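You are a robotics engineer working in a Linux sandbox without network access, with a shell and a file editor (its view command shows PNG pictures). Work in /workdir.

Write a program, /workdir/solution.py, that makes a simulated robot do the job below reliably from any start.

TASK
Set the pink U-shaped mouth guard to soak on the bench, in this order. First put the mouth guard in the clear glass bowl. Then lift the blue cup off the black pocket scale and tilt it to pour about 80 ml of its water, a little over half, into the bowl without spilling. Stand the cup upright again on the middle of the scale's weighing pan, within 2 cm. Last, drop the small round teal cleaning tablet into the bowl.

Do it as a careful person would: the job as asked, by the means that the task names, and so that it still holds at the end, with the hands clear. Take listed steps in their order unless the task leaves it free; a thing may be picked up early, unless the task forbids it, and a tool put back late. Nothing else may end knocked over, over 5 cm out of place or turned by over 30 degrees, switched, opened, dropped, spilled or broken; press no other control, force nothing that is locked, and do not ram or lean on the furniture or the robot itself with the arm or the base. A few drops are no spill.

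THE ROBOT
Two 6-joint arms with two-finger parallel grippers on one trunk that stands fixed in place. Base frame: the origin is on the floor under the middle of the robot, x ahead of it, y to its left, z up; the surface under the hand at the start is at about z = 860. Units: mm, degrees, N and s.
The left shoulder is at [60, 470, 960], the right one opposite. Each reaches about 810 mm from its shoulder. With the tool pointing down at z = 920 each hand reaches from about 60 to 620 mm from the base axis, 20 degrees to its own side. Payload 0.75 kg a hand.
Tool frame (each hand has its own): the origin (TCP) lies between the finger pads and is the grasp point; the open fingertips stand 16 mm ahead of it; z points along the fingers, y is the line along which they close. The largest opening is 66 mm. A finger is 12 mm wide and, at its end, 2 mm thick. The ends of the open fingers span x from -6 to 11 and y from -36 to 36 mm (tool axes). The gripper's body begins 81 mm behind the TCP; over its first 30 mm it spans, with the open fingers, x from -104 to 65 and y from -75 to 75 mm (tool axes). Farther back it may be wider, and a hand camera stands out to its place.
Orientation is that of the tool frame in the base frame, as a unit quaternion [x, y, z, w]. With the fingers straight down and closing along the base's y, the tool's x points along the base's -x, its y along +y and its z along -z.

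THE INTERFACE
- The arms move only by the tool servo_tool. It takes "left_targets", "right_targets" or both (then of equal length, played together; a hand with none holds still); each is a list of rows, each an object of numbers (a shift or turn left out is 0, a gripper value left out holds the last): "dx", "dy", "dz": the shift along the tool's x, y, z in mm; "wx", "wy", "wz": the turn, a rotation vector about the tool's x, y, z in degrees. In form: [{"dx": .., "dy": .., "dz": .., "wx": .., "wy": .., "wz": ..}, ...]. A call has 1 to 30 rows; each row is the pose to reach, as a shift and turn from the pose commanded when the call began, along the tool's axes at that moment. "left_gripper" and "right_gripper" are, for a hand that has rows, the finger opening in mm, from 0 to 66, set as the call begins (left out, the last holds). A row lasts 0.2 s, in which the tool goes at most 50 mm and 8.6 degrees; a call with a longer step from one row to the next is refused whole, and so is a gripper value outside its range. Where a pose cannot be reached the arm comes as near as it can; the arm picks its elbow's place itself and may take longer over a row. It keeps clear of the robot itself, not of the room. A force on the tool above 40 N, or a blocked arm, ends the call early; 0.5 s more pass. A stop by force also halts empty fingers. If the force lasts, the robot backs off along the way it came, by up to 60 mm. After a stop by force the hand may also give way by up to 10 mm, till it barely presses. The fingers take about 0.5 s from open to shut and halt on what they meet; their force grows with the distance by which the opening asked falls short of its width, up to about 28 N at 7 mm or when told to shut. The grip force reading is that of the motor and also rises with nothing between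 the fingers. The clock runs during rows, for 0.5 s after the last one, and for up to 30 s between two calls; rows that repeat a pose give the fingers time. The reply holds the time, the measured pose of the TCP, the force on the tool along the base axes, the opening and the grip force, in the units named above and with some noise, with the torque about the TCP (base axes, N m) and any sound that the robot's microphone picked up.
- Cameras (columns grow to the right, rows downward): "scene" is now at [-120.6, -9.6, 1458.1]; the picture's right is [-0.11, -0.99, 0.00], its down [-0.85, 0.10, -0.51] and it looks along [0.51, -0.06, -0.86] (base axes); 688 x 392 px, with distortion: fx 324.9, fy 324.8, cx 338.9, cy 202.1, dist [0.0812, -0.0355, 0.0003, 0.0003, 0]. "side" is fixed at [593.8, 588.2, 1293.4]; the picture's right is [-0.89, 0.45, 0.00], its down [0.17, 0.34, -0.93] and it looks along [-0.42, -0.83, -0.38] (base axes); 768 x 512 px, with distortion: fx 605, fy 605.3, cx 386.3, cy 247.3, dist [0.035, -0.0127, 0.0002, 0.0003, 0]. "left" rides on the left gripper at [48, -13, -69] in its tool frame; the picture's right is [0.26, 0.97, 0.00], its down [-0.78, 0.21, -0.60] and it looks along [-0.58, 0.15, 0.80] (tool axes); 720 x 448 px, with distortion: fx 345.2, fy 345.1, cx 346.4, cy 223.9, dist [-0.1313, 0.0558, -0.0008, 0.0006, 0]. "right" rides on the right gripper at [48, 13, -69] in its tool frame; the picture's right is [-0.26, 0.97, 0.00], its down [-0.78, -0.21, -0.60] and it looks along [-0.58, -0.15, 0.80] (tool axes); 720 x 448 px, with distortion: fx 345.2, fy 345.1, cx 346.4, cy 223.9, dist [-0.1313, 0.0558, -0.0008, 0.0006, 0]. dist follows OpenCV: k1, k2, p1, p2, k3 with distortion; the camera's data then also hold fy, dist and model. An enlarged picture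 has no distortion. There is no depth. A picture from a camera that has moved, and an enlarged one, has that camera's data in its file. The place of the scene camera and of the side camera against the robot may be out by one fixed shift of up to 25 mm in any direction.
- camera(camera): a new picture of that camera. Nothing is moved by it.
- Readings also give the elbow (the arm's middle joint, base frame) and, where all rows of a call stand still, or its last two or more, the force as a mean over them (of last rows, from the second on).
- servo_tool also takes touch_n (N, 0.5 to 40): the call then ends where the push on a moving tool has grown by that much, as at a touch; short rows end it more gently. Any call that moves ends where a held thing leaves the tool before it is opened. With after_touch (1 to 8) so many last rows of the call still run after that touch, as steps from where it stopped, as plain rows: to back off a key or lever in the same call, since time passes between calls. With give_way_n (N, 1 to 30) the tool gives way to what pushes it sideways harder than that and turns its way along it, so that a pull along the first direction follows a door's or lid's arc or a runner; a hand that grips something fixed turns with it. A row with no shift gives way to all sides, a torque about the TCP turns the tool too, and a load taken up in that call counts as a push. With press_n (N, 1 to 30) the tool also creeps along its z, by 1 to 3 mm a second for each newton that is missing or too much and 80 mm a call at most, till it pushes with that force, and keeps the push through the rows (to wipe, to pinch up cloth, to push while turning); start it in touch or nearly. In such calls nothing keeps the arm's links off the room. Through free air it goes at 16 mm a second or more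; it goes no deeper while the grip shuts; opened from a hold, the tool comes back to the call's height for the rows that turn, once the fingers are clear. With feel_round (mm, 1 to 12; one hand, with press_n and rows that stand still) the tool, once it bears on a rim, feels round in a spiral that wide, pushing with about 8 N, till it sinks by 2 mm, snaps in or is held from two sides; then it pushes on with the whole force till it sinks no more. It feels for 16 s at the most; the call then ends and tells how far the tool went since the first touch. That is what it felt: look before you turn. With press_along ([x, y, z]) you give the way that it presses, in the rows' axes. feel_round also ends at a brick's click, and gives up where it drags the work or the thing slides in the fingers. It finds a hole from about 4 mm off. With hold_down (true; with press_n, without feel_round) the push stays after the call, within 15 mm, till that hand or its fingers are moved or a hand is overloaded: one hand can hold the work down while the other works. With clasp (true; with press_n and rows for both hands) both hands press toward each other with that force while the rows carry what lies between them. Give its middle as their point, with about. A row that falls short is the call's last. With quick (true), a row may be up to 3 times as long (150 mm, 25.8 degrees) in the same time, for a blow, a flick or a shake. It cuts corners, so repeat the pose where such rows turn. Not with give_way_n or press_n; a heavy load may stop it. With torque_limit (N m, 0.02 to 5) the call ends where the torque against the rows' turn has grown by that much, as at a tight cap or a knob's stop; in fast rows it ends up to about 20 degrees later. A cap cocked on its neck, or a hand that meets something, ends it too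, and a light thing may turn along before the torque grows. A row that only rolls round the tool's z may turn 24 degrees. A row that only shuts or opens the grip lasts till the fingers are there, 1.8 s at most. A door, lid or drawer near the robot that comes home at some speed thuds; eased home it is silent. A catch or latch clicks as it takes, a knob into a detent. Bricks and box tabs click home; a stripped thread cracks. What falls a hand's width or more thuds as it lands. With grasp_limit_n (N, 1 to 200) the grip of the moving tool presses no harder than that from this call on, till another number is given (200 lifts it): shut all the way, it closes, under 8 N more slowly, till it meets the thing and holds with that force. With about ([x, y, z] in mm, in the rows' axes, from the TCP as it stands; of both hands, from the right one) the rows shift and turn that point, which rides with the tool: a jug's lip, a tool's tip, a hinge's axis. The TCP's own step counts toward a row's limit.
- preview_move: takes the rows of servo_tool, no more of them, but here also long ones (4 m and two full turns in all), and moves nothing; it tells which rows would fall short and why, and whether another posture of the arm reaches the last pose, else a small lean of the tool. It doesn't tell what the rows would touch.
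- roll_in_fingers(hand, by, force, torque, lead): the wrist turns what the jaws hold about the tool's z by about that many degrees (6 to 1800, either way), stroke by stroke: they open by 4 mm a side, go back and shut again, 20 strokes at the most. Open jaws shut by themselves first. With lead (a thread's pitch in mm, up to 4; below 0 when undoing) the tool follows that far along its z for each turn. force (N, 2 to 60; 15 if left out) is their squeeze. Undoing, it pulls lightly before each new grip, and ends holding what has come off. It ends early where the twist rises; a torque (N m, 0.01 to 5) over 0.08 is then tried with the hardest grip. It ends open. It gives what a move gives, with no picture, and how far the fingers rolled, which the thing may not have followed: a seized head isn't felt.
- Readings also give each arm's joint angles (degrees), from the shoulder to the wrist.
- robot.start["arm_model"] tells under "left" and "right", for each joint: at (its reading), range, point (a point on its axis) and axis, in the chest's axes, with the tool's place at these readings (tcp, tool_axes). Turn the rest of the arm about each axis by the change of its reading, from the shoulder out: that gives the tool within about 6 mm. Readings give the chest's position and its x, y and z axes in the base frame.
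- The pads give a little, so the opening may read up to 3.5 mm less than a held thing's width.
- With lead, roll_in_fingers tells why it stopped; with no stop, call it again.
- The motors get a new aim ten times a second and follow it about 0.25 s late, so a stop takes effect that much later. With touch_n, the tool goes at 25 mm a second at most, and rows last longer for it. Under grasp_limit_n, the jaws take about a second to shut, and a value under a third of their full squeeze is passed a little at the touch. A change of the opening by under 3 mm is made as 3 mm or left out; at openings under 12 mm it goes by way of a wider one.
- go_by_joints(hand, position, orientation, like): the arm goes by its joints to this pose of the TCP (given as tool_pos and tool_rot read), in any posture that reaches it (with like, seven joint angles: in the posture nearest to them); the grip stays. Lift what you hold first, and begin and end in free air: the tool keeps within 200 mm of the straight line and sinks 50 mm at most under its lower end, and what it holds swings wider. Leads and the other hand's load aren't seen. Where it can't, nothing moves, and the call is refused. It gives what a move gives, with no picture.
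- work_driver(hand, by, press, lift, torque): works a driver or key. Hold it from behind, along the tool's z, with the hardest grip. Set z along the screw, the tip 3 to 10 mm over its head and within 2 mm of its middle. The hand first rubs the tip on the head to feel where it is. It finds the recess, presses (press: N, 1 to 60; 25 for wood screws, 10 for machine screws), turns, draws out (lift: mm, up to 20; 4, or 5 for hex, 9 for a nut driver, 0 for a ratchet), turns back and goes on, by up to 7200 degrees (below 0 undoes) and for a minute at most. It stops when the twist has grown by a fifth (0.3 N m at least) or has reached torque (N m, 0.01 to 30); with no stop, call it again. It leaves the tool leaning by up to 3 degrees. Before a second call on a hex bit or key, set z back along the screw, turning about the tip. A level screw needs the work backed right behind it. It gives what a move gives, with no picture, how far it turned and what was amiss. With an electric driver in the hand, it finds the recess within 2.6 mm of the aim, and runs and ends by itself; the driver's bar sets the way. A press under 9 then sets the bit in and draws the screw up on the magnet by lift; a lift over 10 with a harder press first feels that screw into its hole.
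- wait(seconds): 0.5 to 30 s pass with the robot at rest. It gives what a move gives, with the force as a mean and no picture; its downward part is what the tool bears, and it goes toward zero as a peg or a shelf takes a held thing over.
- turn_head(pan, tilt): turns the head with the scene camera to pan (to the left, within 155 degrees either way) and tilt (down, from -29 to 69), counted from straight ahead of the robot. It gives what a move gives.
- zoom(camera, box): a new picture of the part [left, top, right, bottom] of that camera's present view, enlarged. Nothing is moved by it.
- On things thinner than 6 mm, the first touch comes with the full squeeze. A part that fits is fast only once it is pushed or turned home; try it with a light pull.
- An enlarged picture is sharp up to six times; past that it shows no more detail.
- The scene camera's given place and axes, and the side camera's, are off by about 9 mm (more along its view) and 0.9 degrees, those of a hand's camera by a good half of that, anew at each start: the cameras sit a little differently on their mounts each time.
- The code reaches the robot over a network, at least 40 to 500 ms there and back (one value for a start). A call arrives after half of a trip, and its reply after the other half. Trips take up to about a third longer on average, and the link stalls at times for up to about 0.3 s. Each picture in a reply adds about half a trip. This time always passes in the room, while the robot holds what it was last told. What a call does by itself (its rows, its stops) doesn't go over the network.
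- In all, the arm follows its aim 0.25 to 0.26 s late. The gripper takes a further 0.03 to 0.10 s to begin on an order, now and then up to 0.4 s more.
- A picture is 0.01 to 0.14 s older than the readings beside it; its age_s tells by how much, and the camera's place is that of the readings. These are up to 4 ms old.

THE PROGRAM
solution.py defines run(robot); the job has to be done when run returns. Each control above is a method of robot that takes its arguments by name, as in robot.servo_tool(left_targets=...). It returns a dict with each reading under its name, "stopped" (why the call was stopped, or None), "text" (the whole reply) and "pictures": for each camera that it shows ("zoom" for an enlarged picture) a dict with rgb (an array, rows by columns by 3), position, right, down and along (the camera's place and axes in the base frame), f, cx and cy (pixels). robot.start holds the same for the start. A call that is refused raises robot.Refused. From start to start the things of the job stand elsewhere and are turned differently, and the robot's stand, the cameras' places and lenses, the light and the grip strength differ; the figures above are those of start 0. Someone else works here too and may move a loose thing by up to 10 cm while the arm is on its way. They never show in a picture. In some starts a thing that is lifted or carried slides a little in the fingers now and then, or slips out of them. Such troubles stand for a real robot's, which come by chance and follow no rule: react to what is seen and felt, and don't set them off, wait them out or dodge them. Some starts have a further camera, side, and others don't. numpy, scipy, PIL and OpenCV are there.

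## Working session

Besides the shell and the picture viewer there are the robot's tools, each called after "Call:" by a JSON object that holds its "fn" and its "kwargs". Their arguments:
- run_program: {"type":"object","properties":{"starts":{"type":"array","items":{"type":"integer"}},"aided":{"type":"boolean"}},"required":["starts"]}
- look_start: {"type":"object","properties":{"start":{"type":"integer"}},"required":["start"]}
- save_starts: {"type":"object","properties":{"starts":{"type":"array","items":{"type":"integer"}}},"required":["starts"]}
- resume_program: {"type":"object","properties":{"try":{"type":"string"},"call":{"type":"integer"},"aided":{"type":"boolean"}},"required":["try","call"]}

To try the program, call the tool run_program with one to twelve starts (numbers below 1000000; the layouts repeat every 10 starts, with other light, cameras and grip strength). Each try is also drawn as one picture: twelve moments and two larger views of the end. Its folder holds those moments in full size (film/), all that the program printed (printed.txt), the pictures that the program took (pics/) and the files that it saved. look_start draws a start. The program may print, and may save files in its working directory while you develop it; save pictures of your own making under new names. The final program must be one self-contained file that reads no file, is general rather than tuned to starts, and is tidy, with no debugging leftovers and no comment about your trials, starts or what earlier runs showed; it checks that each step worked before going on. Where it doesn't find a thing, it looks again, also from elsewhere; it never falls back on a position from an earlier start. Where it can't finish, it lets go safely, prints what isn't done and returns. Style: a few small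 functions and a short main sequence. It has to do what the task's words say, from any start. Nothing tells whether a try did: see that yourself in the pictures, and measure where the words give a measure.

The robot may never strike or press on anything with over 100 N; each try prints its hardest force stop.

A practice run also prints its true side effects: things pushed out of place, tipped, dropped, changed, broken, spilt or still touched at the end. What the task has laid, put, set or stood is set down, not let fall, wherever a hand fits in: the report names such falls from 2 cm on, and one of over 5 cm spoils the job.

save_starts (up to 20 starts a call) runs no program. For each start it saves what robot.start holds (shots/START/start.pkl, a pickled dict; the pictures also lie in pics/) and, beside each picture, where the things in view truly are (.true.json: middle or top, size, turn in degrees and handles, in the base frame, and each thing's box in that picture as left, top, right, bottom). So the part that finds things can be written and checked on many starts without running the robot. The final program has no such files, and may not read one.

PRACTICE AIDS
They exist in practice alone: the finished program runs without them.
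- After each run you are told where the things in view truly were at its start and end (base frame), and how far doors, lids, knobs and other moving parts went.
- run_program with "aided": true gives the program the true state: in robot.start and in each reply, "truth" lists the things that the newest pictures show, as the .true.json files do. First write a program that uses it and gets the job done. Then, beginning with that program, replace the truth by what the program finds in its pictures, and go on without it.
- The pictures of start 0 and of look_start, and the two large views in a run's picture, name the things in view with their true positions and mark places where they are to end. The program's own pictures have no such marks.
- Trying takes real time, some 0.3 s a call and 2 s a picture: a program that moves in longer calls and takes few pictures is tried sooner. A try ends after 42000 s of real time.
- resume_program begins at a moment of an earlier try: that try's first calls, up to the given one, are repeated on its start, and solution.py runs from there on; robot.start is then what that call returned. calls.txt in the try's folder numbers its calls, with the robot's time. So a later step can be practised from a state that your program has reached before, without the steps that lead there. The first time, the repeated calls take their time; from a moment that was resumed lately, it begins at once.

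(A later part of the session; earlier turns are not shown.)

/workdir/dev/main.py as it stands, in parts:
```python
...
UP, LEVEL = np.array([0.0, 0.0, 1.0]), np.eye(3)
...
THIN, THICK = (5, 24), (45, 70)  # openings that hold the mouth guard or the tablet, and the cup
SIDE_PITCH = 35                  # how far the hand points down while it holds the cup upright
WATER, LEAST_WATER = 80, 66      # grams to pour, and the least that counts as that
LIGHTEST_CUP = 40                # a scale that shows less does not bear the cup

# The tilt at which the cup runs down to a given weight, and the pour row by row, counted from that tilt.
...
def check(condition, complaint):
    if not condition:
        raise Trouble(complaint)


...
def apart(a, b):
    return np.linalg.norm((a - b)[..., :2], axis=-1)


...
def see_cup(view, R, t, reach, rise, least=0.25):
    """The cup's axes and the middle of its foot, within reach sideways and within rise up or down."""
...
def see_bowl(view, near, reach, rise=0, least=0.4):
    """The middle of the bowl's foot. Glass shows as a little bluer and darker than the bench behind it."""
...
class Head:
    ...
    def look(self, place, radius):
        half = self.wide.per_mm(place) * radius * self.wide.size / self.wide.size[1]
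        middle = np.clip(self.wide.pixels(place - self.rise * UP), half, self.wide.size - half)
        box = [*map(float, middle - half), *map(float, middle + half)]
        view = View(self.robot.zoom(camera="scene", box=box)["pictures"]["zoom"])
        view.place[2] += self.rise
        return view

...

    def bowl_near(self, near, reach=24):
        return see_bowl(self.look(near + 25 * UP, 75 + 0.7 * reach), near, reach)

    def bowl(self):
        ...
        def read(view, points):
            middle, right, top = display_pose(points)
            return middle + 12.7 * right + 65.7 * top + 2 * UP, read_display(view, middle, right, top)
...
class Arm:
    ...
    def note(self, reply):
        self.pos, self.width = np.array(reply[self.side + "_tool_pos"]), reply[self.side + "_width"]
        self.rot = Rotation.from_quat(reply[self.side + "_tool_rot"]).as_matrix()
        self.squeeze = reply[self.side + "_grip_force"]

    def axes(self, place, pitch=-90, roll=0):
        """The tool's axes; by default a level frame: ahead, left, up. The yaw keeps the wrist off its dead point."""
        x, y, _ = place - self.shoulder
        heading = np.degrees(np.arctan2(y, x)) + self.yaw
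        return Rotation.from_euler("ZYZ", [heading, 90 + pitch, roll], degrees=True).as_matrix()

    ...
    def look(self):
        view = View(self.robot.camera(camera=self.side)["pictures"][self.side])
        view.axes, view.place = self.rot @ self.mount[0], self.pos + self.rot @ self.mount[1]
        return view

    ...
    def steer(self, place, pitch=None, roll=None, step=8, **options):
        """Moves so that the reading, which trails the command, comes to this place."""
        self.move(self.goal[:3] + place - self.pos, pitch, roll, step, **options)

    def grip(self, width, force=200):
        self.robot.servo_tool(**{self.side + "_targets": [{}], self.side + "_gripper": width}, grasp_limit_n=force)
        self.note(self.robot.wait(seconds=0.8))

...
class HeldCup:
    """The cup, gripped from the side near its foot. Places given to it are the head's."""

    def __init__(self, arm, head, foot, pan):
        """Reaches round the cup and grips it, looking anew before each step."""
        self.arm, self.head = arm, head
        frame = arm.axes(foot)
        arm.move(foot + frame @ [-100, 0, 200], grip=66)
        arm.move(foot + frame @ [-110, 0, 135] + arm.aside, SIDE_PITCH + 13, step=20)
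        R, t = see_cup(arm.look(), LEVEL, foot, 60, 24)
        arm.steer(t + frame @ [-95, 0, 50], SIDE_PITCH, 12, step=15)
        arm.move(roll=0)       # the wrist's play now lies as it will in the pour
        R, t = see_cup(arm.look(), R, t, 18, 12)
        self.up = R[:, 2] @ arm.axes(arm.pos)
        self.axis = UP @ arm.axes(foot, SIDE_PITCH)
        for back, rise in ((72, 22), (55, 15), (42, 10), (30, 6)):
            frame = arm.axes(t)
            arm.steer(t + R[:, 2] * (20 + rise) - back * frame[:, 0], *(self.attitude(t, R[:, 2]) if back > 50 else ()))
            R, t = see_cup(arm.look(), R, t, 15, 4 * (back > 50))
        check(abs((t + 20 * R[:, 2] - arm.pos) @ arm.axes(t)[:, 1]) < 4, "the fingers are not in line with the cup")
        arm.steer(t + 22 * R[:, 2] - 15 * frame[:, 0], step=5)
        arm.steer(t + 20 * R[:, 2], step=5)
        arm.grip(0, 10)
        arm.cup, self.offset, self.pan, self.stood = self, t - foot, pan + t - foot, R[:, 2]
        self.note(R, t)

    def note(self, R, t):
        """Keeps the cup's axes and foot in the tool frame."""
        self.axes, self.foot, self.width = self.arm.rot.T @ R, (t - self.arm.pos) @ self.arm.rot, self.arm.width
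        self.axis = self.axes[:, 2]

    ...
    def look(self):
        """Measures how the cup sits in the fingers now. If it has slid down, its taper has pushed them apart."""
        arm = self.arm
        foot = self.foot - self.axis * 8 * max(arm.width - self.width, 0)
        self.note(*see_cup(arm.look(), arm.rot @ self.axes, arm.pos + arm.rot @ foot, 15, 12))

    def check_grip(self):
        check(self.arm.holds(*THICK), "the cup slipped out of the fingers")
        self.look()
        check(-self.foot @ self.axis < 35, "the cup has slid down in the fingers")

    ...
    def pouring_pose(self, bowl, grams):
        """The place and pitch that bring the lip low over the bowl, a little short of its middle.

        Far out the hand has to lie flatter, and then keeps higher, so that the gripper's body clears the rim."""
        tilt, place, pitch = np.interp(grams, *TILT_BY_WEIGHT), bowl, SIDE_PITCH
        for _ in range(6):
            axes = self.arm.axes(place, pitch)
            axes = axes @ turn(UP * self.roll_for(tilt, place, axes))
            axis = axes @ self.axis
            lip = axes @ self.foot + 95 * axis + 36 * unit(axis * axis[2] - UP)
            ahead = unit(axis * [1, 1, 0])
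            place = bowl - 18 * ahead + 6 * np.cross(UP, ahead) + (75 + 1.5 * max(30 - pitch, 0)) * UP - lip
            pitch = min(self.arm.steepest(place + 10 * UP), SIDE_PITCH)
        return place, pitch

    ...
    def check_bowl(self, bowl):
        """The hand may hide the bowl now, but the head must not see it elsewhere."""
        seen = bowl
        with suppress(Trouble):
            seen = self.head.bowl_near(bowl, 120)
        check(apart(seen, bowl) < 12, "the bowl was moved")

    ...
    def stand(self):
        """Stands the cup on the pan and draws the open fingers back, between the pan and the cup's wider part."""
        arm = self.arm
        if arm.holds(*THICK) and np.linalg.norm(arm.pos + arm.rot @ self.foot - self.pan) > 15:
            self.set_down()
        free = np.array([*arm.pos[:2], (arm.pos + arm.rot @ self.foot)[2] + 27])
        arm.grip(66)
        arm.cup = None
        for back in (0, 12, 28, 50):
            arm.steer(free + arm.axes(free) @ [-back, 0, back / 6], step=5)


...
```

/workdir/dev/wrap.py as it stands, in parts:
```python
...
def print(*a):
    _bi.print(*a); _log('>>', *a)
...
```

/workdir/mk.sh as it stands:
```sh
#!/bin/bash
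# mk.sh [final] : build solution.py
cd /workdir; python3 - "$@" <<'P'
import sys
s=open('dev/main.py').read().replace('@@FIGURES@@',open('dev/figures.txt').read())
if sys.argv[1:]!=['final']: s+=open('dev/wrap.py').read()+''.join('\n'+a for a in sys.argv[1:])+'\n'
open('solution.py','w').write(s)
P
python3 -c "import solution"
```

Call:
{"fn": "resume_program", "kwargs": {"try": "038_start426", "call": 72, "aided": true}}

```text
start 426: the program crashed; ended at 575 s after 378 calls; force stops 1, the hardest at 40 N; side effects: rinse cup is still touched; picture: runs/054_start426/film.png
truly, at the start (base frame, mm): mouth guard middle [333.0, -308.0, 865.0], turned -123.0 degrees; glass blending bowl middle [375.0, -131.0, 885.0], turned -86.0 degrees; rinse cup middle [440.0, 82.0, 927.0], turned -96.0 degrees; pocket scale pan top [440.0, 82.0, 879.0], turned -96.0 degrees; cleaning tablet middle [478.0, -225.0, 864.0], turned -27.0 degrees; tare button middle [372.0, 55.0, 879.0], slid to -0.0 (shut 0.0, open 3.0); pocket scale middle [420.0, 84.0, 869.0], turned -96.0 degrees; lipstick cap middle [605.0, 25.0, 910.0], turned -96.0 degrees; lipstick middle [605.0, 25.0, 893.0], turned -96.0 degrees; bronzer compact lid middle [595.0, -74.0, 872.0], turned to -0.0 degrees (shut 0.0, open 120.0); bronzer compact middle [595.0, -74.0, 864.0], turned -96.0 degrees; battery test button middle [552.0, -379.0, 883.0], slid to -0.0 (shut 0.0, open 3.0); battery tester middle [586.0, -360.0, 877.0], turned -96.0 degrees; sunday morning lid middle [527.0, -470.0, 884.0], turned to -0.0 degrees (shut 0.0, open 110.0)
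truly, at the end (base frame, mm): mouth guard middle [371.0, -136.0, 870.0], turned 123.0 degrees; glass blending bowl middle [372.0, -134.0, 885.0], turned -88.0 degrees; rinse cup middle [458.0, -74.0, 908.0], turned -112.0 degrees; pocket scale pan top [439.0, 82.0, 879.0], turned -96.0 degrees; cleaning tablet middle [478.0, -225.0, 864.0], turned -27.0 degrees; bronzer compact lid middle [595.0, -74.0, 872.0], turned to -0.0 degrees (shut 0.0, open 120.0); bronzer compact middle [595.0, -74.0, 864.0], turned -96.0 degrees; lipstick cap middle [605.0, 25.0, 910.0], turned -96.0 degrees; tare button middle [372.0, 55.0, 879.0], slid to -0.0 (shut 0.0, open 3.0); lipstick middle [605.0, 25.0, 893.0], turned -96.0 degrees; pocket scale middle [419.0, 84.0, 869.0], turned -96.0 degrees; top middle bench drawer middle [452.0, -120.0, 713.0], slid to 0.0 (shut 0.0, open 359.0); aa battery middle [661.0, -209.0, 866.0], turned -96.0 degrees; aa battery middle [658.0, -239.0, 866.0], turned -96.0 degrees; toothbrush middle [703.0, -46.0, 868.0], turned -6.0 degrees; aa battery middle [655.0, -269.0, 866.0], turned -96.0 degrees
truly, parts that move: tare button slides from 0 (shut) to 3 (open) mm: -0 at the start, -0 to -0 on the way, -0 at the end; bronzer compact lid turns from 0 (shut) to 120 (open) degrees: -0 at the start, -0 to -0 on the way, -0 at the end; battery test button slides from 0 (shut) to 3 (open) mm: -0 at the start, -0 to -0 on the way, -0 at the end; sunday morning lid turns from 0 (shut) to 110 (open) degrees: -0 at the start, -0 to -0 on the way, -0 at the end; top middle bench drawer slides from 0 (shut) to 359 (open) mm: 0 at the start, 0 to 0 on the way, 0 at the end; monday morning lid turns from 0 (shut) to 110 (open) degrees: -0 at the start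, -0 to -0 on the way, -0 at the end; sanitizer start button slides from 0 (shut) to 3 (open) mm: -0 at the start, -0 to -0 on the way, -0 at the end
-12,19:58.2  -11,30:59.8  -9,40:60.9  -10,51:62.4  -10,60:63.5  -9,71:64.8  -7,76:65.5(7)  -6,77:65.5(7)
-5,17:58.6  0,34:60.1  -7,35:60.1  -10,77:65.6  -9,77:65.7(5)  -8,76:65.6(5)  -8,76:65.6(5)  -8,76:65.5(7)
5,20:58.5  5,31:60.1(1)  2,44:61.6  4,52:62.6  6,65:64.3  3,70:64.9  -3,75:65.5(7)  -3,75:65.5(7)
10,17:57.1  12,30:57.8  -5,46:61.9  -5,75:65.7(9)  -5,75:65.7(9)  -5,75:65.6(9)  -5,75:65.6(9)  -5,75:65.5(10)
17,22:55.9  15,23:56.5  16,41:58.7(1)  19,52:59.3(1)  18,61:60.6(1)  19,72:62.1  19,85:63.2  18,90:64.1(1)
Traceback (most recent call last):
  File "solution.py", line 869, in run
    for _ in range(3): a.steer(c0 + a.axes(c0) @ [depth, 0, h - 48], PITCH, roll, step=5)
                       ~~~~~~~^^^^^^^^^^^^^^^^^^^^^^^^^^^^^^^^^^^^^^^^^^^^^^^^^^^^^^^^^^^
  File "solution.py", line 422, in steer
    self.move(self.goal[:3] + place - self.pos, pitch, roll, step, **options)
    ~~~~~~~~~^^^^^^^^^^^^^^^^^^^^^^^^^^^^^^^^^^^^^^^^^^^^^^^^^^^^^^^^^^^^^^^^
  File "solution.py", line 415, in move
    self.play(path[1:][np.searchsorted(rows, marks)], **options)
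    ~~~~~~~~~^^^^^^^^^^^^^^^^^^^^^^^^^^^^^^^^^^^^^^^^^^^^^^^^^^^
  File "solution.py", line 800, in _play
    try: _play0(s, poses, grip, **o)
         ~~~~~~^^^^^^^^^^^^^^^^^^^^^
  File "solution.py", line 394, in play
    return check("touch_n" in options and reply["stopped"], "the %s arm was held up" % self.side)
  File "solution.py", line 52, in check
    raise Trouble(complaint)
<run_path>.Trouble: the left arm was held up
```

```bash
cd /workdir/runs/054_start426 && grep -n "grip (0\|true c" log.txt | tail -32 | cut -c1-110; ls pics | tail -24 | grep png | tr '\n' ' '; python3 - <<'P'
from PIL import Image
import glob
f=sorted(glob.glob('pics/*left.png'))
sel=[f[i] for i in (33,35,37,40,41,43)]
print(sel)
M=Image.new('RGB',(1620,672))
for i,p in enumerate(sel): M.paste(Image.open(p).resize((540,336)),(540*(i%3),336*(i//3)))
M.save('/tmp/m.png')
P
```

```text
184:#230 l grip (0, 16) pos [482.9 -38.3 955.3] w 65.7 sq 14.2
186:      true c [489. -56. 908.] tilt 0 #234
190:      true c [486. -57. 908.] tilt 0 #237
191:#238 l grip (0, 16) pos [485.6 -51.8 906.1] w 61.9 sq 13.8
196:#246 l grip (0, 16) pos [489.5 -69.3 890.2] w 57.8 sq 14.9
201:      true c [482. -58. 908.] tilt 0 #253
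202:#254 l grip (0, 16) pos [487.2 -67.  876.8] w 57.1 sq 13.9
208:#262 l grip (0, 16) pos [487.7 -76.1 881.5] w 55.9 sq 14.4
209:      true c [481. -61. 908.] tilt 0 #264
214:#270 l grip (0, 16) pos [485.9 -77.3 883.8] w 56.5 sq 13.3
215:      true c [479. -64. 908.] tilt 0 #272
220:#278 l grip (0, 16) pos [485.7 -80.8 900.8] w 58.7 sq 13.1
225:      true c [477. -67. 908.] tilt 1 #285
226:#286 l grip (0, 16) pos [484.7 -84.2 912.5] w 59.3 sq 13.8
231:      true c [474. -68. 908.] tilt 1 #293
232:#294 l grip (0, 16) pos [481.7 -84.5 921.3] w 60.6 sq 13.9
237:      true c [470. -69. 908.] tilt 0 #301
238:#302 l grip (0, 16) pos [477.  -86.4 932.2] w 62.1 sq 14.5
243:#310 l grip (0, 16) pos [475.6 -86.3 944.7] w 63.2 sq 14.3
248:      true c [465. -69. 908.] tilt 1 #317
249:#318 l grip (0, 16) pos [471.7 -86.1 949.6] w 64.1 sq 14.5
255:      true c [462. -66. 908.] tilt 0 #325
256:#326 l grip (0, 16) pos [470.4 -97.8 963. ] w 0.0 sq 2.2
261:#334 l grip (0, 16) pos [469.1 -90.4 938.6] w 61.5 sq 15.0
262:      true c [460. -68. 908.] tilt 0 #336
267:#342 l grip (0, 16) pos [467.  -91.4 929.4] w 60.5 sq 14.2
272:#350 l grip (0, 16) pos [465.8 -92.  917.8] w 59.2 sq 14.4
273:      true c [458. -70. 908.] tilt 0 #352
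279:#358 l grip (0, 16) pos [465.  -92.5 907.3] w 57.9 sq 15.3
285:#366 l grip (0, 16) pos [465.8 -94.6 904.9] w 57.6 sq 13.8
288:      true c [458. -73. 908.] tilt 0 #371
291:#374 l grip (0, 16) pos [ 469.  -100.5  910.7] w 58.1 sq 13.8
405_left.png 413_left.png 421_left.png 430_left.png 438_left.png 447_left.png 455_left.png 463_left.png 472_left.png 480_left.png 488_left.png 497_left.png ['pics/379_left.png', 'pics/396_left.png', 'pics/413_left.png', 'pics/438_left.png', 'pics/447_left.png', 'pics/463_left.png']
```

View /tmp/m.png

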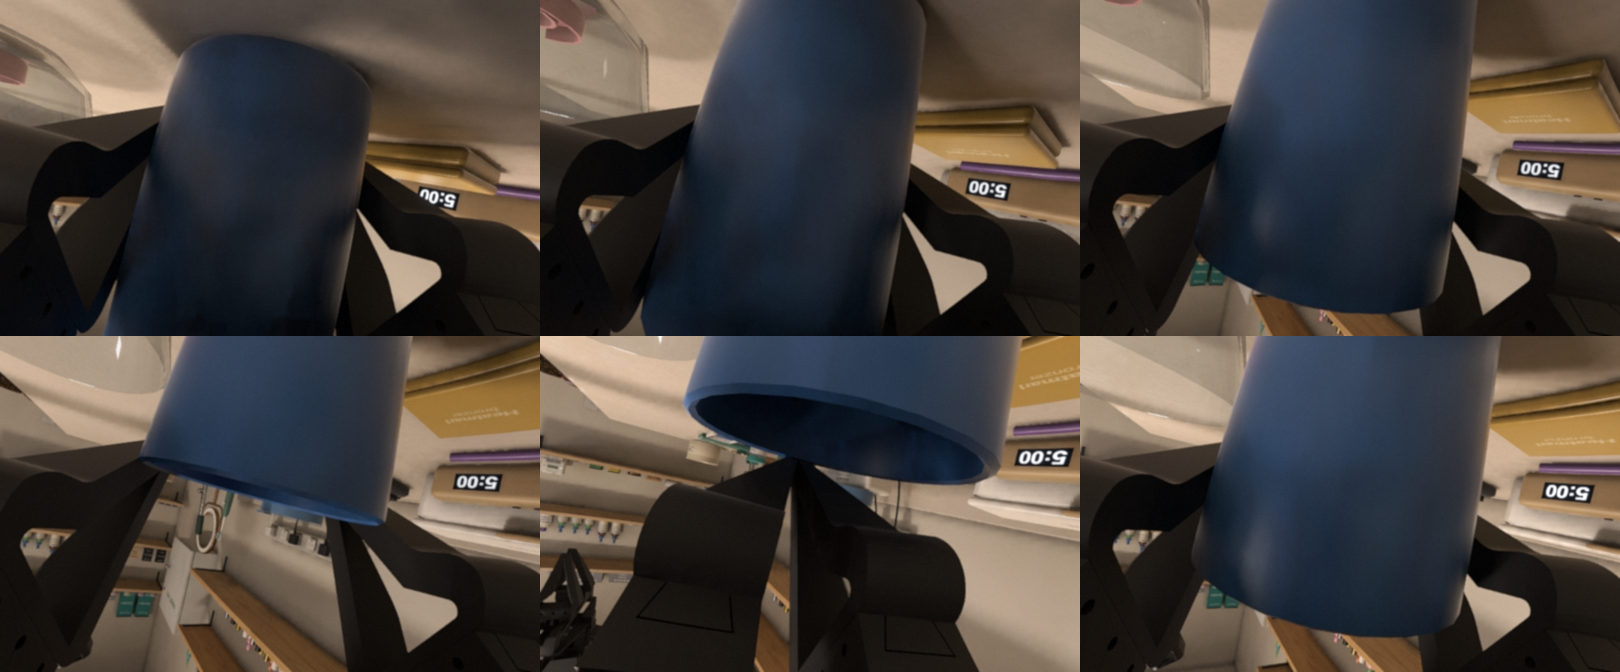

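```bash
cd /workdir && python3 - <<'P'
p='dev/main.py'; s=open(p).read()
def rep(a,b):
    global s
    assert s.count(a)==1,(a,s.count(a)); s=s.replace(a,b)
rep('''SIDE_PITCH = 35                  # how far the hand points down while it holds the cup upright
''','''SIDE_PITCH = 35                  # how far the hand points down while it holds the cup upright
SEAT = np.array([20, 0, 25])     # the TCP from the cup's foot: behind the pads the cup cannot squeeze out ahead
CUP_SQUEEZE = 16                 # the newtons at which the cup's taper alone bears its weight
''')
rep('''    """The cup, gripped from the side near its foot. Places given to it are the head's."""''',
'''    """The cup, gripped from the side, low and deep in the fingers. Places given to it are the head's."""''')
rep('''        arm.steer(t + 22 * R[:, 2] - 15 * frame[:, 0], step=5)
        arm.steer(t + 20 * R[:, 2], step=5)
        arm.grip(0, 10)
        arm.cup, self.offset, self.pan, self.stood = self, t - foot, pan + t - foot, R[:, 2]
        self.note(R, t)
''','''        self.offset, self.pan, self.stood = t - foot, pan + t - foot, R[:, 2]
        arm.steer(t + frame @ [-10, 0, SEAT[2]], step=5)
        for _ in range(4):
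            if apart(t + frame @ SEAT, arm.pos) > 3:
                arm.steer(t + frame @ SEAT, step=5)
                R, t = see_cup(arm.look(), R, t, 15, 0)
        arm.grip(0, CUP_SQUEEZE)
        arm.cup = self
        self.note(R, t)
''')
rep("check(-self.foot @ self.axis < 35,","check(-self.foot @ self.axis < SEAT[2] + 13,")
rep("(75 + 1.5 * max(30 - pitch, 0))","(81 + 1.5 * max(30 - pitch, 0))")
rep('''        for back in (0, 12, 28, 50):
            arm.steer(free + arm.axes(free) @ [-back, 0, back / 6], step=5)''','''        for back, rise in ((0, 0), (14, 0), (30, 1), (48, 4), (70, 8)):
            arm.steer(free + arm.axes(free) @ [-back, 0, rise], step=5)''')
open(p,'w').write(s)
P
./mk.sh; cat dev/track.py | head -40
```

```text
# where the head saw the bowl and the display, call by call (changes only)
import sys,glob; sys.path.insert(0,'/workdir/dev')
from show import *
for d in sys.argv[1:]:
    out=[]; last={}
    for f in sorted(glob.glob(d+'/v*see_bowl.pkl')+glob.glob(d+'/v*read_display.pkl')):
        v,a,o=load(f)
        if o is None or v.size[0]==720: continue
        k,p=('bowl',o) if 'bowl' in f else ('scale',a[0]); n=int(f.split('/')[-1][1:4])
        if n>9 and k in last and apart(p,last[k][1])>2: out.append('%s %d>%d %s'%(k,last[k][0],n,np.round((p-last[k][1])[:2])))
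        if n>8: last[k]=n,p
    print(d,'; '.join(out))
```

Call:
{"fn": "run_program", "kwargs": {"starts": [425,426,428,429], "aided": true}}

```text
start 425: the program ran to its end; ended at 189 s after 173 calls; force stops 0; side effects: none; picture: runs/055_start425/film.png
truly, at the start (base frame, mm): mouth guard middle [341.0, -278.0, 865.0], turned -142.0 degrees; glass blending bowl middle [389.0, -14.0, 885.0], turned -135.0 degrees; rinse cup middle [390.0, 165.0, 927.0], turned -86.0 degrees; pocket scale pan top [390.0, 165.0, 879.0], turned -86.0 degrees; cleaning tablet middle [468.0, -180.0, 864.0], turned -39.0 degrees; tare button middle [329.0, 127.0, 879.0], slid to -0.0 (shut 0.0, open 3.0); pocket scale middle [371.0, 164.0, 869.0], turned -86.0 degrees; lipstick cap middle [563.0, 136.0, 910.0], turned -86.0 degrees; lipstick middle [563.0, 136.0, 893.0], turned -86.0 degrees; bronzer compact lid middle [569.0, 36.0, 872.0], turned to -0.0 degrees (shut 0.0, open 120.0); bronzer compact middle [569.0, 36.0, 864.0], turned -86.0 degrees; battery test button middle [576.0, -271.0, 883.0], slid to -0.0 (shut 0.0, open 3.0); battery tester middle [606.0, -247.0, 877.0], turned -86.0 degrees; top middle bench drawer middle [435.0, -32.0, 713.0], slid to 0.0 (shut 0.0, open 359.0); battery contact spring middle [634.0, -220.0, 887.0], slid to -0.0 (shut 0.0, open 3.0); bangle middle [539.0, 353.0, 867.0], turned -86.0 degrees
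truly, at the end (base frame, mm): mouth guard middle [398.0, -28.0, 877.0], turned -105.0 degrees; glass blending bowl middle [388.0, -14.0, 885.0], turned -135.0 degrees; rinse cup middle [391.0, 165.0, 927.0], turned -76.0 degrees; pocket scale pan top [390.0, 165.0, 879.0], turned -86.0 degrees; cleaning tablet middle [388.0, -17.0, 869.0], turned -107.0 degrees; distilled water bottle cap middle [540.0, 495.0, 1021.0], turned -86.0 degrees; distilled water bottle middle [540.0, 495.0, 943.0], turned -86.0 degrees; silver ring middle [517.0, 413.0, 867.0], turned -86.0 degrees; gold ring middle [547.0, 415.0, 866.0], turned -86.0 degrees; wednesday morning lid middle [571.0, -445.0, 884.0], turned to -0.0 degrees (shut 0.0, open 110.0); thursday morning lid middle [573.0, -471.0, 884.0], turned to -0.0 degrees (shut 0.0, open 110.0); tuesday morning lid middle [569.0, -418.0, 884.0], turned to -0.0 degrees (shut 0.0, open 110.0); friday morning lid middle [574.0, -497.0, 884.0], turned to -0.0 degrees (shut 0.0, open 110.0); jewelry dish middle [538.0, 375.0, 868.0], turned -86.0 degrees; press-on nail strip middle [524.0, 604.0, 866.0], turned -86.0 degrees; monday morning lid middle [568.0, -392.0, 884.0], turned to -0.0 degrees (shut 0.0, open 110.0)
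truly, parts that move: tare button slides from 0 (shut) to 3 (open) mm: -0 at the start, -0 to -0 on the way, -0 at the end; bronzer compact lid turns from 0 (shut) to 120 (open) degrees: -0 at the start, -0 to -0 on the way, -0 at the end; battery test button slides from 0 (shut) to 3 (open) mm: -0 at the start, -0 to -0 on the way, -0 at the end; top middle bench drawer slides from 0 (shut) to 359 (open) mm: 0 at the start, 0 to 0 on the way, 0 at the end; battery contact spring slides from 0 (shut) to 3 (open) mm: -0 at the start, -0 to -0 on the way, -0 at the end; wednesday morning lid turns from 0 (shut) to 110 (open) degrees: -0 at the start, -0 to -0 on the way, -0 at the end; thursday morning lid turns from 0 (shut) to 110 (open) degrees: -0 at the start, -0 to -0 on the way, -0 at the end; tuesday morning lid turns from 0 (shut) to 110 (open) degrees: -0 at the start, -0 to -0 on the way, -0 at the end
Poured 78 g; the cup stands 1 mm off the middle.
Done.

start 426: the program ran to its end; ended at 232 s after 173 calls; force stops 0; side effects: none; picture: runs/055_start426/film.png
truly, at the start (base frame, mm): mouth guard middle [333.0, -308.0, 865.0], turned -123.0 degrees; glass blending bowl middle [375.0, -131.0, 885.0], turned -86.0 degrees; rinse cup middle [440.0, 82.0, 927.0], turned -96.0 degrees; pocket scale pan top [440.0, 82.0, 879.0], turned -96.0 degrees; cleaning tablet middle [478.0, -225.0, 864.0], turned -27.0 degrees; tare button middle [372.0, 55.0, 879.0], slid to -0.0 (shut 0.0, open 3.0); pocket scale middle [420.0, 84.0, 869.0], turned -96.0 degrees; lipstick cap middle [605.0, 25.0, 910.0], turned -96.0 degrees; lipstick middle [605.0, 25.0, 893.0], turned -96.0 degrees; bronzer compact lid middle [595.0, -74.0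, 872.0], turned to -0.0 degrees (shut 0.0, open 120.0); bronzer compact middle [595.0, -74.0, 864.0], turned -96.0 degrees; battery test button middle [552.0, -379.0, 883.0], slid to -0.0 (shut 0.0, open 3.0); battery tester middle [586.0, -360.0, 877.0], turned -96.0 degrees; sunday morning lid middle [527.0, -470.0, 884.0], turned to -0.0 degrees (shut 0.0, open 110.0)
truly, at the end (base frame, mm): mouth guard middle [369.0, -134.0, 877.0], turned 83.0 degrees; glass blending bowl middle [375.0, -131.0, 885.0], turned -87.0 degrees; rinse cup middle [439.0, 82.0, 927.0], turned -94.0 degrees; pocket scale pan top [440.0, 82.0, 879.0], turned -96.0 degrees; cleaning tablet middle [381.0, -134.0, 869.0], turned -108.0 degrees; monday morning lid middle [524.0, -496.0, 884.0], turned to -0.0 degrees (shut 0.0, open 110.0); sunday morning lid middle [527.0, -470.0, 884.0], turned to -0.0 degrees (shut 0.0, open 110.0); tuesday morning lid middle [521.0, -523.0, 884.0], turned to -0.0 degrees (shut 0.0, open 110.0); wednesday morning lid middle [519.0, -549.0, 884.0], turned to -0.0 degrees (shut 0.0, open 110.0); thursday morning lid middle [516.0, -575.0, 884.0], turned to -0.0 degrees (shut 0.0, open 110.0); friday morning lid middle [513.0, -602.0, 884.0], turned to -0.0 degrees (shut 0.0, open 110.0); morning pill organizer middle [521.0, -549.0, 871.0], turned -96.0 degrees; saturday morning lid middle [511.0, -628.0, 884.0], turned to -0.0 degrees (shut 0.0, open 110.0); distilled water bottle cap middle [641.0, 383.0, 1021.0], turned -96.0 degrees; battery test button middle [552.0, -379.0, 883.0], slid to -0.0 (shut 0.0, open 3.0); distilled water bottle middle [641.0, 383.0, 943.0], turned -96.0 degrees
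truly, parts that move: tare button slides from 0 (shut) to 3 (open) mm: -0 at the start, -0 to -0 on the way, -0 at the end; bronzer compact lid turns from 0 (shut) to 120 (open) degrees: -0 at the start, -0 to -0 on the way, -0 at the end; battery test button slides from 0 (shut) to 3 (open) mm: -0 at the start, -0 to -0 on the way, -0 at the end; sunday morning lid turns from 0 (shut) to 110 (open) degrees: -0 at the start, -0 to -0 on the way, -0 at the end; monday morning lid turns from 0 (shut) to 110 (open) degrees: -0 at the start, -0 to -0 on the way, -0 at the end; tuesday morning lid turns from 0 (shut) to 110 (open) degrees: -0 at the start, -0 to -0 on the way, -0 at the end; wednesday morning lid turns from 0 (shut) to 110 (open) degrees: -0 at the start, -0 to -0 on the way, -0 at the end; thursday morning lid turns from 0 (shut) to 110 (open) degrees: -0 at the start, -0 to -0 on the way, -0 at the end
Poured 79 g; the cup stands 1 mm off the middle.
Done.

start 428: the program ran to its end; ended at 254 s after 233 calls; force stops 0; side effects: none; picture: runs/055_start428/film.png
truly, at the start (base frame, mm): mouth guard middle [281.0, -207.0, 865.0], turned 0.0 degrees; glass blending bowl middle [417.0, -36.0, 885.0], turned 127.0 degrees; rinse cup middle [444.0, 135.0, 927.0], turned -96.0 degrees; pocket scale pan top [444.0, 135.0, 879.0], turned -96.0 degrees; cleaning tablet middle [441.0, -192.0, 864.0], turned -107.0 degrees; tare button middle [377.0, 108.0, 879.0], slid to -0.0 (shut 0.0, open 3.0); pocket scale middle [424.0, 137.0, 869.0], turned -96.0 degrees; lipstick cap middle [609.0, 79.0, 910.0], turned -96.0 degrees; lipstick middle [609.0, 79.0, 893.0], turned -96.0 degrees; bronzer compact lid middle [599.0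, -21.0, 872.0], turned to -0.0 degrees (shut 0.0, open 120.0); bronzer compact middle [599.0, -21.0, 864.0], turned -96.0 degrees; battery test button middle [557.0, -325.0, 883.0], slid to -0.0 (shut 0.0, open 3.0); top middle bench drawer middle [457.0, -67.0, 713.0], slid to 0.0 (shut 0.0, open 359.0)
truly, at the end (base frame, mm): mouth guard middle [417.0, -39.0, 870.0], turned 133.0 degrees; glass blending bowl middle [417.0, -36.0, 885.0], turned 127.0 degrees; rinse cup middle [457.0, 109.0, 927.0], turned -94.0 degrees; pocket scale pan top [438.0, 142.0, 879.0], turned -96.0 degrees; cleaning tablet middle [441.0, -192.0, 864.0], turned -107.0 degrees; wednesday morning lid middle [524.0, -496.0, 884.0], turned to -0.0 degrees (shut 0.0, open 110.0); tuesday morning lid middle [527.0, -470.0, 884.0], turned to -0.0 degrees (shut 0.0, open 110.0); thursday morning lid middle [522.0, -522.0, 884.0], turned to -0.0 degrees (shut 0.0, open 110.0); monday morning lid middle [529.0, -443.0, 884.0], turned to -0.0 degrees (shut 0.0, open 110.0); friday morning lid middle [519.0, -548.0, 884.0], turned to -0.0 degrees (shut 0.0, open 110.0); sunday morning lid middle [532.0, -417.0, 884.0], turned to -0.0 degrees (shut 0.0, open 110.0); saturday morning lid middle [516.0, -575.0, 884.0], turned to -0.0 degrees (shut 0.0, open 110.0); morning pill organizer middle [527.0, -496.0, 871.0], turned -96.0 degrees; distilled water bottle cap middle [645.0, 437.0, 1021.0], turned -96.0 degrees; battery test button middle [557.0, -325.0, 883.0], slid to -0.0 (shut 0.0, open 3.0); vitamin tablet middle [510.0, -673.0, 867.0], turned -96.0 degrees
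truly, parts that move: tare button slides from 0 (shut) to 3 (open) mm: -0 at the start, -0 to -0 on the way, -0 at the end; bronzer compact lid turns from 0 (shut) to 120 (open) degrees: -0 at the start, -0 to -0 on the way, -0 at the end; battery test button slides from 0 (shut) to 3 (open) mm: -0 at the start, -0 to -0 on the way, -0 at the end; top middle bench drawer slides from 0 (shut) to 359 (open) mm: 0 at the start, 0 to 0 on the way, 0 at the end; wednesday morning lid turns from 0 (shut) to 110 (open) degrees: -0 at the start, -0 to -0 on the way, -0 at the end; tuesday morning lid turns from 0 (shut) to 110 (open) degrees: -0 at the start, -0 to -0 on the way, -0 at the end; thursday morning lid turns from 0 (shut) to 110 (open) degrees: -0 at the start, -0 to -0 on the way, -0 at the end; monday morning lid turns from 0 (shut) to 110 (open) degrees: -0 at the start, -0 to -0 on the way, -0 at the end
Trouble in pouring the water and standing the cup back: the cup is not to be seen.
Trouble in pouring the water and standing the cup back: the cup is not to be seen.
Trouble in pouring the water and standing the cup back: the cup is not to be seen.
Trouble in pouring the water and standing the cup back: the cup is not to be seen.
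Trouble in pouring the water and standing the cup back: the cup is not to be seen.
Trouble in pouring the water and standing the cup back: the cup is not to be seen.
Trouble in pouring the water and standing the cup back: the cup is not to be seen.
Not done: pouring the water and standing the cup back; keeping the mouth guard in the water; dropping the tablet in the bowl.

start 429: the program ran to its end; ended at 280 s after 237 calls; force stops 0; side effects: none; picture: runs/055_start429/film.png
truly, at the start (base frame, mm): mouth guard middle [334.0, -33.0, 865.0], turned 71.0 degrees; glass blending bowl middle [516.0, -42.0, 885.0], turned 119.0 degrees; rinse cup middle [398.0, 219.0, 927.0], turned -85.0 degrees; pocket scale pan top [398.0, 219.0, 879.0], turned -85.0 degrees; cleaning tablet middle [399.0, -224.0, 864.0], turned -132.0 degrees; tare button middle [337.0, 180.0, 879.0], slid to -0.0 (shut 0.0, open 3.0); pocket scale middle [378.0, 217.0, 869.0], turned -85.0 degrees; lipstick cap middle [570.0, 193.0, 910.0], turned -85.0 degrees; lipstick middle [570.0, 193.0, 893.0], turned -85.0 degrees; bronzer compact lid middle [578.0, 93.0, 872.0], turned to -0.0 degrees (shut 0.0, open 120.0); bronzer compact middle [578.0, 93.0, 864.0], turned -85.0 degrees; battery test button middle [591.0, -214.0, 883.0], slid to -0.0 (shut 0.0, open 3.0); sunday morning lid middle [583.0, -309.0, 884.0], turned to -0.0 degrees (shut 0.0, open 110.0); battery tester middle [621.0, -190.0, 877.0], turned -85.0 degrees; top middle bench drawer middle [446.0, 22.0, 713.0], slid to 0.0 (shut 0.0, open 359.0); monday morning lid middle [586.0, -335.0, 884.0], turned to -0.0 degrees (shut 0.0, open 110.0)
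truly, at the end (base frame, mm): mouth guard middle [514.0, -55.0, 876.0], turned -173.0 degrees; glass blending bowl middle [516.0, -42.0, 885.0], turned 119.0 degrees; rinse cup middle [402.0, 216.0, 927.0], turned -82.0 degrees; pocket scale pan top [398.0, 219.0, 879.0], turned -85.0 degrees; cleaning tablet middle [534.0, -30.0, 869.0], turned 143.0 degrees; distilled water bottle cap middle [541.0, 551.0, 1021.0], turned -85.0 degrees; distilled water bottle middle [541.0, 551.0, 943.0], turned -85.0 degrees; silver ring middle [520.0, 469.0, 867.0], turned -85.0 degrees; jewelry dish middle [541.0, 431.0, 868.0], turned -85.0 degrees; gold ring middle [550.0, 472.0, 866.0], turned -85.0 degrees; bangle middle [543.0, 409.0, 867.0], turned -85.0 degrees; pocket scale middle [378.0, 217.0, 869.0], turned -85.0 degrees; friday morning lid middle [594.0, -440.0, 884.0], turned to -0.0 degrees (shut 0.0, open 110.0); saturday morning lid middle [596.0, -467.0, 884.0], turned to -0.0 degrees (shut 0.0, open 110.0); thursday morning lid middle [592.0, -414.0, 884.0], turned to -0.0 degrees (shut 0.0, open 110.0); wednesday morning lid middle [590.0, -388.0, 884.0], turned to -0.0 degrees (shut 0.0, open 110.0)
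truly, parts that move: tare button slides from 0 (shut) to 3 (open) mm: -0 at the start, -0 to -0 on the way, -0 at the end; bronzer compact lid turns from 0 (shut) to 120 (open) degrees: -0 at the start, -0 to -0 on the way, -0 at the end; battery test button slides from 0 (shut) to 3 (open) mm: -0 at the start, -0 to -0 on the way, -0 at the end; sunday morning lid turns from 0 (shut) to 110 (open) degrees: -0 at the start, -0 to -0 on the way, -0 at the end; top middle bench drawer slides from 0 (shut) to 359 (open) mm: 0 at the start, 0 to 0 on the way, 0 at the end; monday morning lid turns from 0 (shut) to 110 (open) degrees: -0 at the start, -0 to -0 on the way, -0 at the end; friday morning lid turns from 0 (shut) to 110 (open) degrees: -0 at the start, -0 to -0 on the way, -0 at the end; saturday morning lid turns from 0 (shut) to 110 (open) degrees: -0 at the start, -0 to -0 on the way, -0 at the end
Trouble in pouring the water and standing the cup back: the bowl was moved.
Poured 70 g; the cup stands 6 mm off the middle.
Done.
```

```bash
cd /workdir/runs && for s in 428; do echo "== $s"; awk '/#6[6-9] l __init__/{f=1} f{print; n++; if(n>14) exit}' 055_start$s/log.txt | cut -c1-130; done; for s in 425 426 429; do echo "== $s"; awk '/#70 /{f=1} f{print}' 055_start$s/log.txt | grep -E "fit see_cup|l grip|Trouble|fit see_bowl" | head -12 | cut -c1-100; done; python3 ../dev/show.py 3 540 $(ls 055_start428/v07*see_cup.pkl | head -3) $(ls 055_start429/v0[89]*see_bowl.pkl | head -3)
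```

```text
== 428
#67 l __init__ pos [431.3 185.  910.6] att [34.6 -0.9] lag [ 1.4 -0.8  2.9] w 66.0 F [-10.   7.   2.]
  #68 fit see_cup [450.7 146.9 881.1] axis [ 0.4  0.8 57.3] q 0.78
#69 l __init__ pos [435.6 173.  906. ] att [34.6 -0.9] lag [ 1.5 -0.7  4. ] w 66.0 F [-10.   8.   4.]
  #70 fit see_cup [450.6 146.3 881.1] axis [ 0.2  1.1 57.3] q 0.58
#71 l __init__ pos [445.9 154.2 906.3] att [34.6 -0.9] lag [1.1 0.  3.8] w 66.0 F [-10.   8.   3.]
      true c [446. 131. 927.] tilt 0 #72
#72 l __init__ pos [459.8 129.4 905.9] att [34.6 -0.9] lag [ 2.1 -0.3  4. ] w 66.0 F [-12.   9.   3.]
  #73 fit see_cup [450.4 140.4 881.1] axis [ 0.4  1.1 57.3] q 0.20
>> Trouble in pouring the water and standing the cup back: the cup is not to be seen.
#74 l clear pos [435.2 172.8 914.2] att [34.6 -0.9] lag [-0.5  4.2 15.7] w 66.0 F [12. -8. -6.]
#75 l clear pos [ 423.1  197.1 1040.3] att [34.6 -0.9] lag [-3.6  1.2 19.7] w 66.0 F [-0. -2. -9.]
#76 l park pos [ 303.5  468.3 1144.7] att [90.  0.] lag [-3.6  1.8  5.5] w 66.0 F [ -9.  -1. -12.]
  #77 patch scale' [386.6 141.3] [25.  53.7]
  #78 patch scale' [386.2 140.5] [21.9 51.5]
  grams 195
== 425
  #70 fit see_cup [388.4 158.2 879.3] axis [ 1.8  1.8 57.2] q 0.62
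  #73 fit see_cup [390.7 153.8 879.3] axis [ 2.4  0.5 57.2] q 0.35
  #75 fit see_cup [392.4 151.  879.4] axis [ 2.3  0.4 57.3] q 0.35
  #77 fit see_cup [394.  148.6 879.6] axis [ 2.4 -0.1 57.3] q 0.36
  #79 fit see_cup [395.2 146.3 879.9] axis [ 2.2  0.2 57.3] q 0.39
#81 l grip (0, 16) pos [402.6 129.6 904.3] w 57.5 sq 15.7
  #85 fit see_cup [396.  144.6 994.4] axis [ 4.3 -1.5 57.1] q 0.45
  #87 fit see_bowl [412.1 -22.  860.6] axis [-0.2  0.1 57.3] q 1.00
  #89 fit see_cup [368.3 141.4 970.3] axis [ 1.4 -1.4 57.3] q 0.45
  #91 fit see_bowl [411.3 -21.5 860.7] axis [-0.   0.  57.3] q 0.55
  #94 fit see_cup [280.  -66.4 956. ] axis [39.1  7.8 41.1] q 0.43
  #95 fit see_cup [306.5 -70.  955.1] axis [36.3  4.9 44.1] q 0.71
== 426
  #70 fit see_cup [442.7  76.3 882.4] axis [ 1.4  2.4 57.2] q 0.81
  #73 fit see_cup [444.7  71.4 882.7] axis [ 1.6  1.9 57.2] q 0.37
  #75 fit see_cup [447.3  66.7 882.6] axis [ 1.7  1.7 57.2] q 0.38
  #77 fit see_cup [448.7  62.1 882.3] axis [ 1.8  1.5 57.3] q 0.40
  #79 fit see_cup [451.3  57.5 882.3] axis [ 1.8  1.6 57.3] q 0.40
#81 l grip (0, 16) pos [457.8  42.5 908.1] w 57.1 sq 15.0
  #85 fit see_cup [451.6  57.4 985.1] axis [ 4.3 -0.5 57.1] q 0.35
  #87 fit see_bowl [ 385.6 -136.2  859.8] axis [ 0.1 -0.1 57.3] q 0.93
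  #89 fit see_cup [354.7  24.8 966.4] axis [ 1.8 -0.9 57.3] q 0.36
  #91 fit see_bowl [ 385.  -135.8  859.8] axis [-0.  -0.  57.3] q 0.64
  #94 fit see_cup [ 267.9 -179.   959.5] axis [37.1  5.9 43.3] q 0.42
  #95 fit see_cup [ 277.9 -187.3  961. ] axis [33.8  7.2 45.7] q 0.63
== 429
  #70 fit see_cup [398.8 223.1 877.7] axis [-0.3 -0.3 57.3] q 0.69
  #73 fit see_cup [400.7 219.1 877.8] axis [-0.2 -0.6 57.3] q 0.28
  #75 fit see_cup [404.4 215.4 877.8] axis [-0.2 -0.5 57.3] q 0.28
  #77 fit see_cup [407.8 210.6 877.8] axis [-0.2 -0.6 57.3] q 0.27
  #79 fit see_cup [410.6 206.7 877.9] axis [-0.2 -0.5 57.3] q 0.29
#81 l grip (0, 16) pos [418.7 193.1 901.6] w 57.2 sq 13.6
  #85 fit see_cup [413.4 207.3 995.2] axis [ 2.4 -2.5 57.2] q 0.40
  #87 fit see_bowl [509.5 -11.  859.6] axis [ 0.2 -0.  57.3] q 0.87
  #89 fit see_cup [492.7 125.6 975.3] axis [ 1.4 -0.9 57.3] q 0.38
  #91 fit see_bowl [479.9  -0.6 859.6] axis [-0.  -0.  57.3] q 0.41
>> Trouble in pouring the water and standing the cup back: the bowl was moved.
  #93 fit see_cup [444.3 -89.4 983. ] axis [ 1.6 -0.2 57.3] q 0.38
```

View /tmp/m.png

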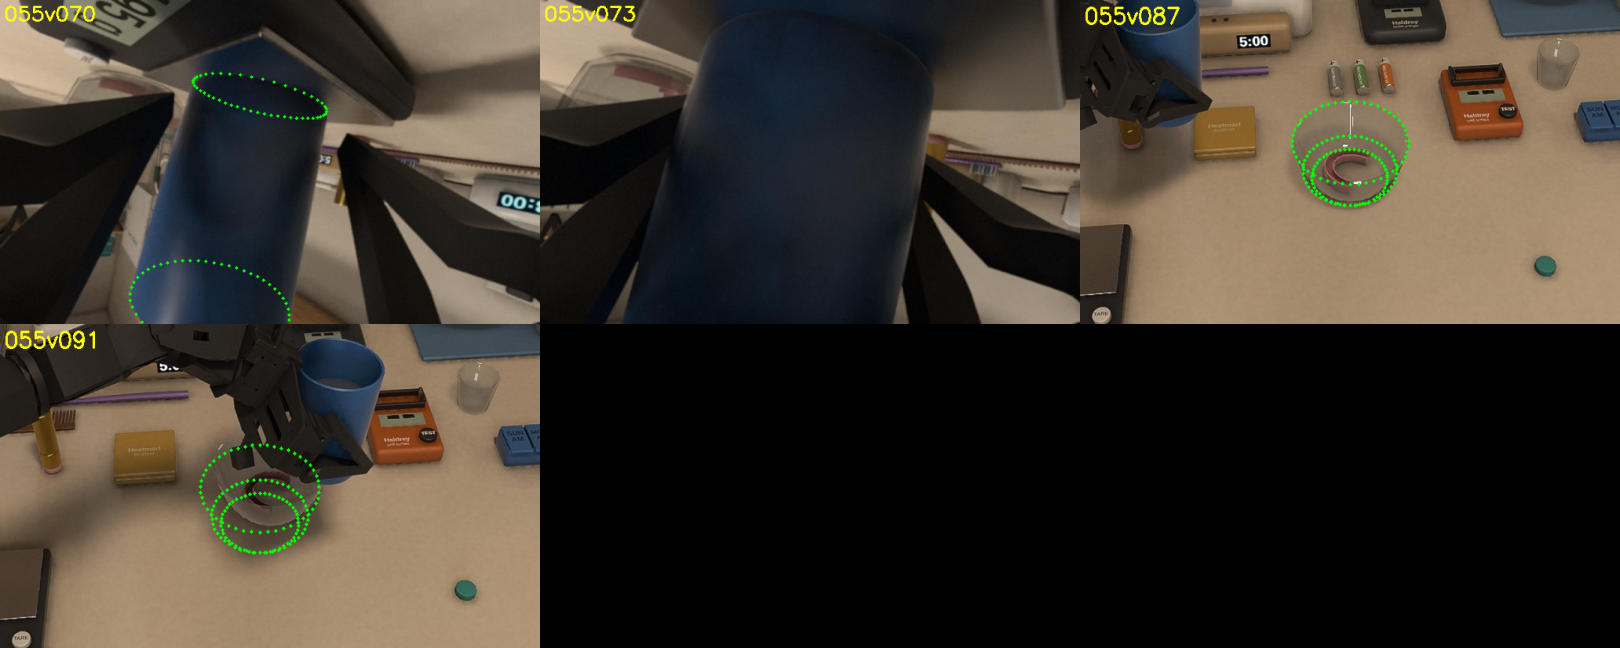

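```bash
cd /workdir && python3 - <<'P'
p='dev/main.py'; s=open(p).read()
def rep(a,b):
    global s
    assert s.count(a)==1,(a,s.count(a)); s=s.replace(a,b)
rep("SEAT = np.array([20, 0, 25]) ","SEAT = np.array([18, 0, 25]) ")
rep('''        self.offset, self.pan, self.stood = t - foot, pan + t - foot, R[:, 2]
        arm.steer(t + frame @ [-10, 0, SEAT[2]], step=5)
        for _ in range(4):
            if apart(t + frame @ SEAT, arm.pos) > 3:
                arm.steer(t + frame @ SEAT, step=5)
                R, t = see_cup(arm.look(), R, t, 15, 0)
        arm.grip(0, CUP_SQUEEZE)
        arm.cup = self
''','''        for back in (30, 14, 0):
            arm.steer(t + frame @ SEAT - back * frame[:, 0], step=5)
        arm.grip(0, CUP_SQUEEZE)
        arm.cup, self.offset, self.pan, self.stood = self, t - foot, pan + t - foot, R[:, 2]
''')
rep("arm.pos + arm.rot @ foot, 15, 12))","arm.pos + arm.rot @ foot, 9, 12, 0.15))")
rep('''    def bowl_near(self, near, reach=24):
        return see_bowl(self.look(near + 25 * UP, 75 + 0.7 * reach), near, reach)
''','''    def bowl_near(self, near, reach=24, least=0.4):
        return see_bowl(self.look(near + 25 * UP, 75 + 0.7 * reach), near, reach, 0, least)
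''')
rep("seen = self.head.bowl_near(bowl, 120)","seen = self.head.bowl_near(bowl, 120, 0.55)")
open(p,'w').write(s)
P
./mk.sh; cd runs; cat ../dev/wet.py | head -30; python3 ../dev/wet.py 055_start425 055_start426 055_start429
```

```text
# wet.py dirs... : top-down before | after | difference round the bowl
import sys,glob; sys.path.insert(0,'/workdir/dev')
from show import *
ims=[]
for d in sys.argv[1:]:
    fs=sorted(glob.glob(d+'/v*see_bowl.pkl')); H=[f for f in fs if load(f)[1][1]==300]
    (v0,_,_),(v1,_,o)=load(H[0]),load(H[-1])
    a,b=np.meshgrid(np.linspace(170,-170,340),np.linspace(130,-170,300)); P=o+np.stack([b,a,0*a],-1)
    i0,i1=[np.nan_to_num(sample(cv2.GaussianBlur(v.rgb,(0,0),0.7),v.pixels(P))) for v in (v0,v1)]
    r=np.log((i1.mean(2)+5)/(i0.mean(2)+5)); r-=np.median(r)
    m=(np.hypot(a,b-8)>66)&(i0.mean(2)>0.8*np.median(i0.mean(2)))&(b<100)&(b>-140)&(abs(a)<130); dark=np.clip(-cv2.GaussianBlur(r,(0,0),1.5)-0.02,0,0.2)*m
    print(d,'wet %.1f'%dark.sum(),open(d+'/printed.txt').read().split(';')[0][-12:])
    ims.append(label(np.uint8(np.repeat(np.clip(200+r*1000,0,255)[...,None],3,2)).copy(),d[9:]))
while len(ims)%4: ims.append(ims[0]*0)
cv2.imwrite('/tmp/m.png',np.vstack([np.hstack(ims[i:i+4]) for i in range(0,len(ims),4)])[...,::-1])
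055_start425 wet 125.3 Poured 78 g
055_start426 wet 93.7 Poured 79 g
055_start429 wet 167.1 
Poured 70 g
```

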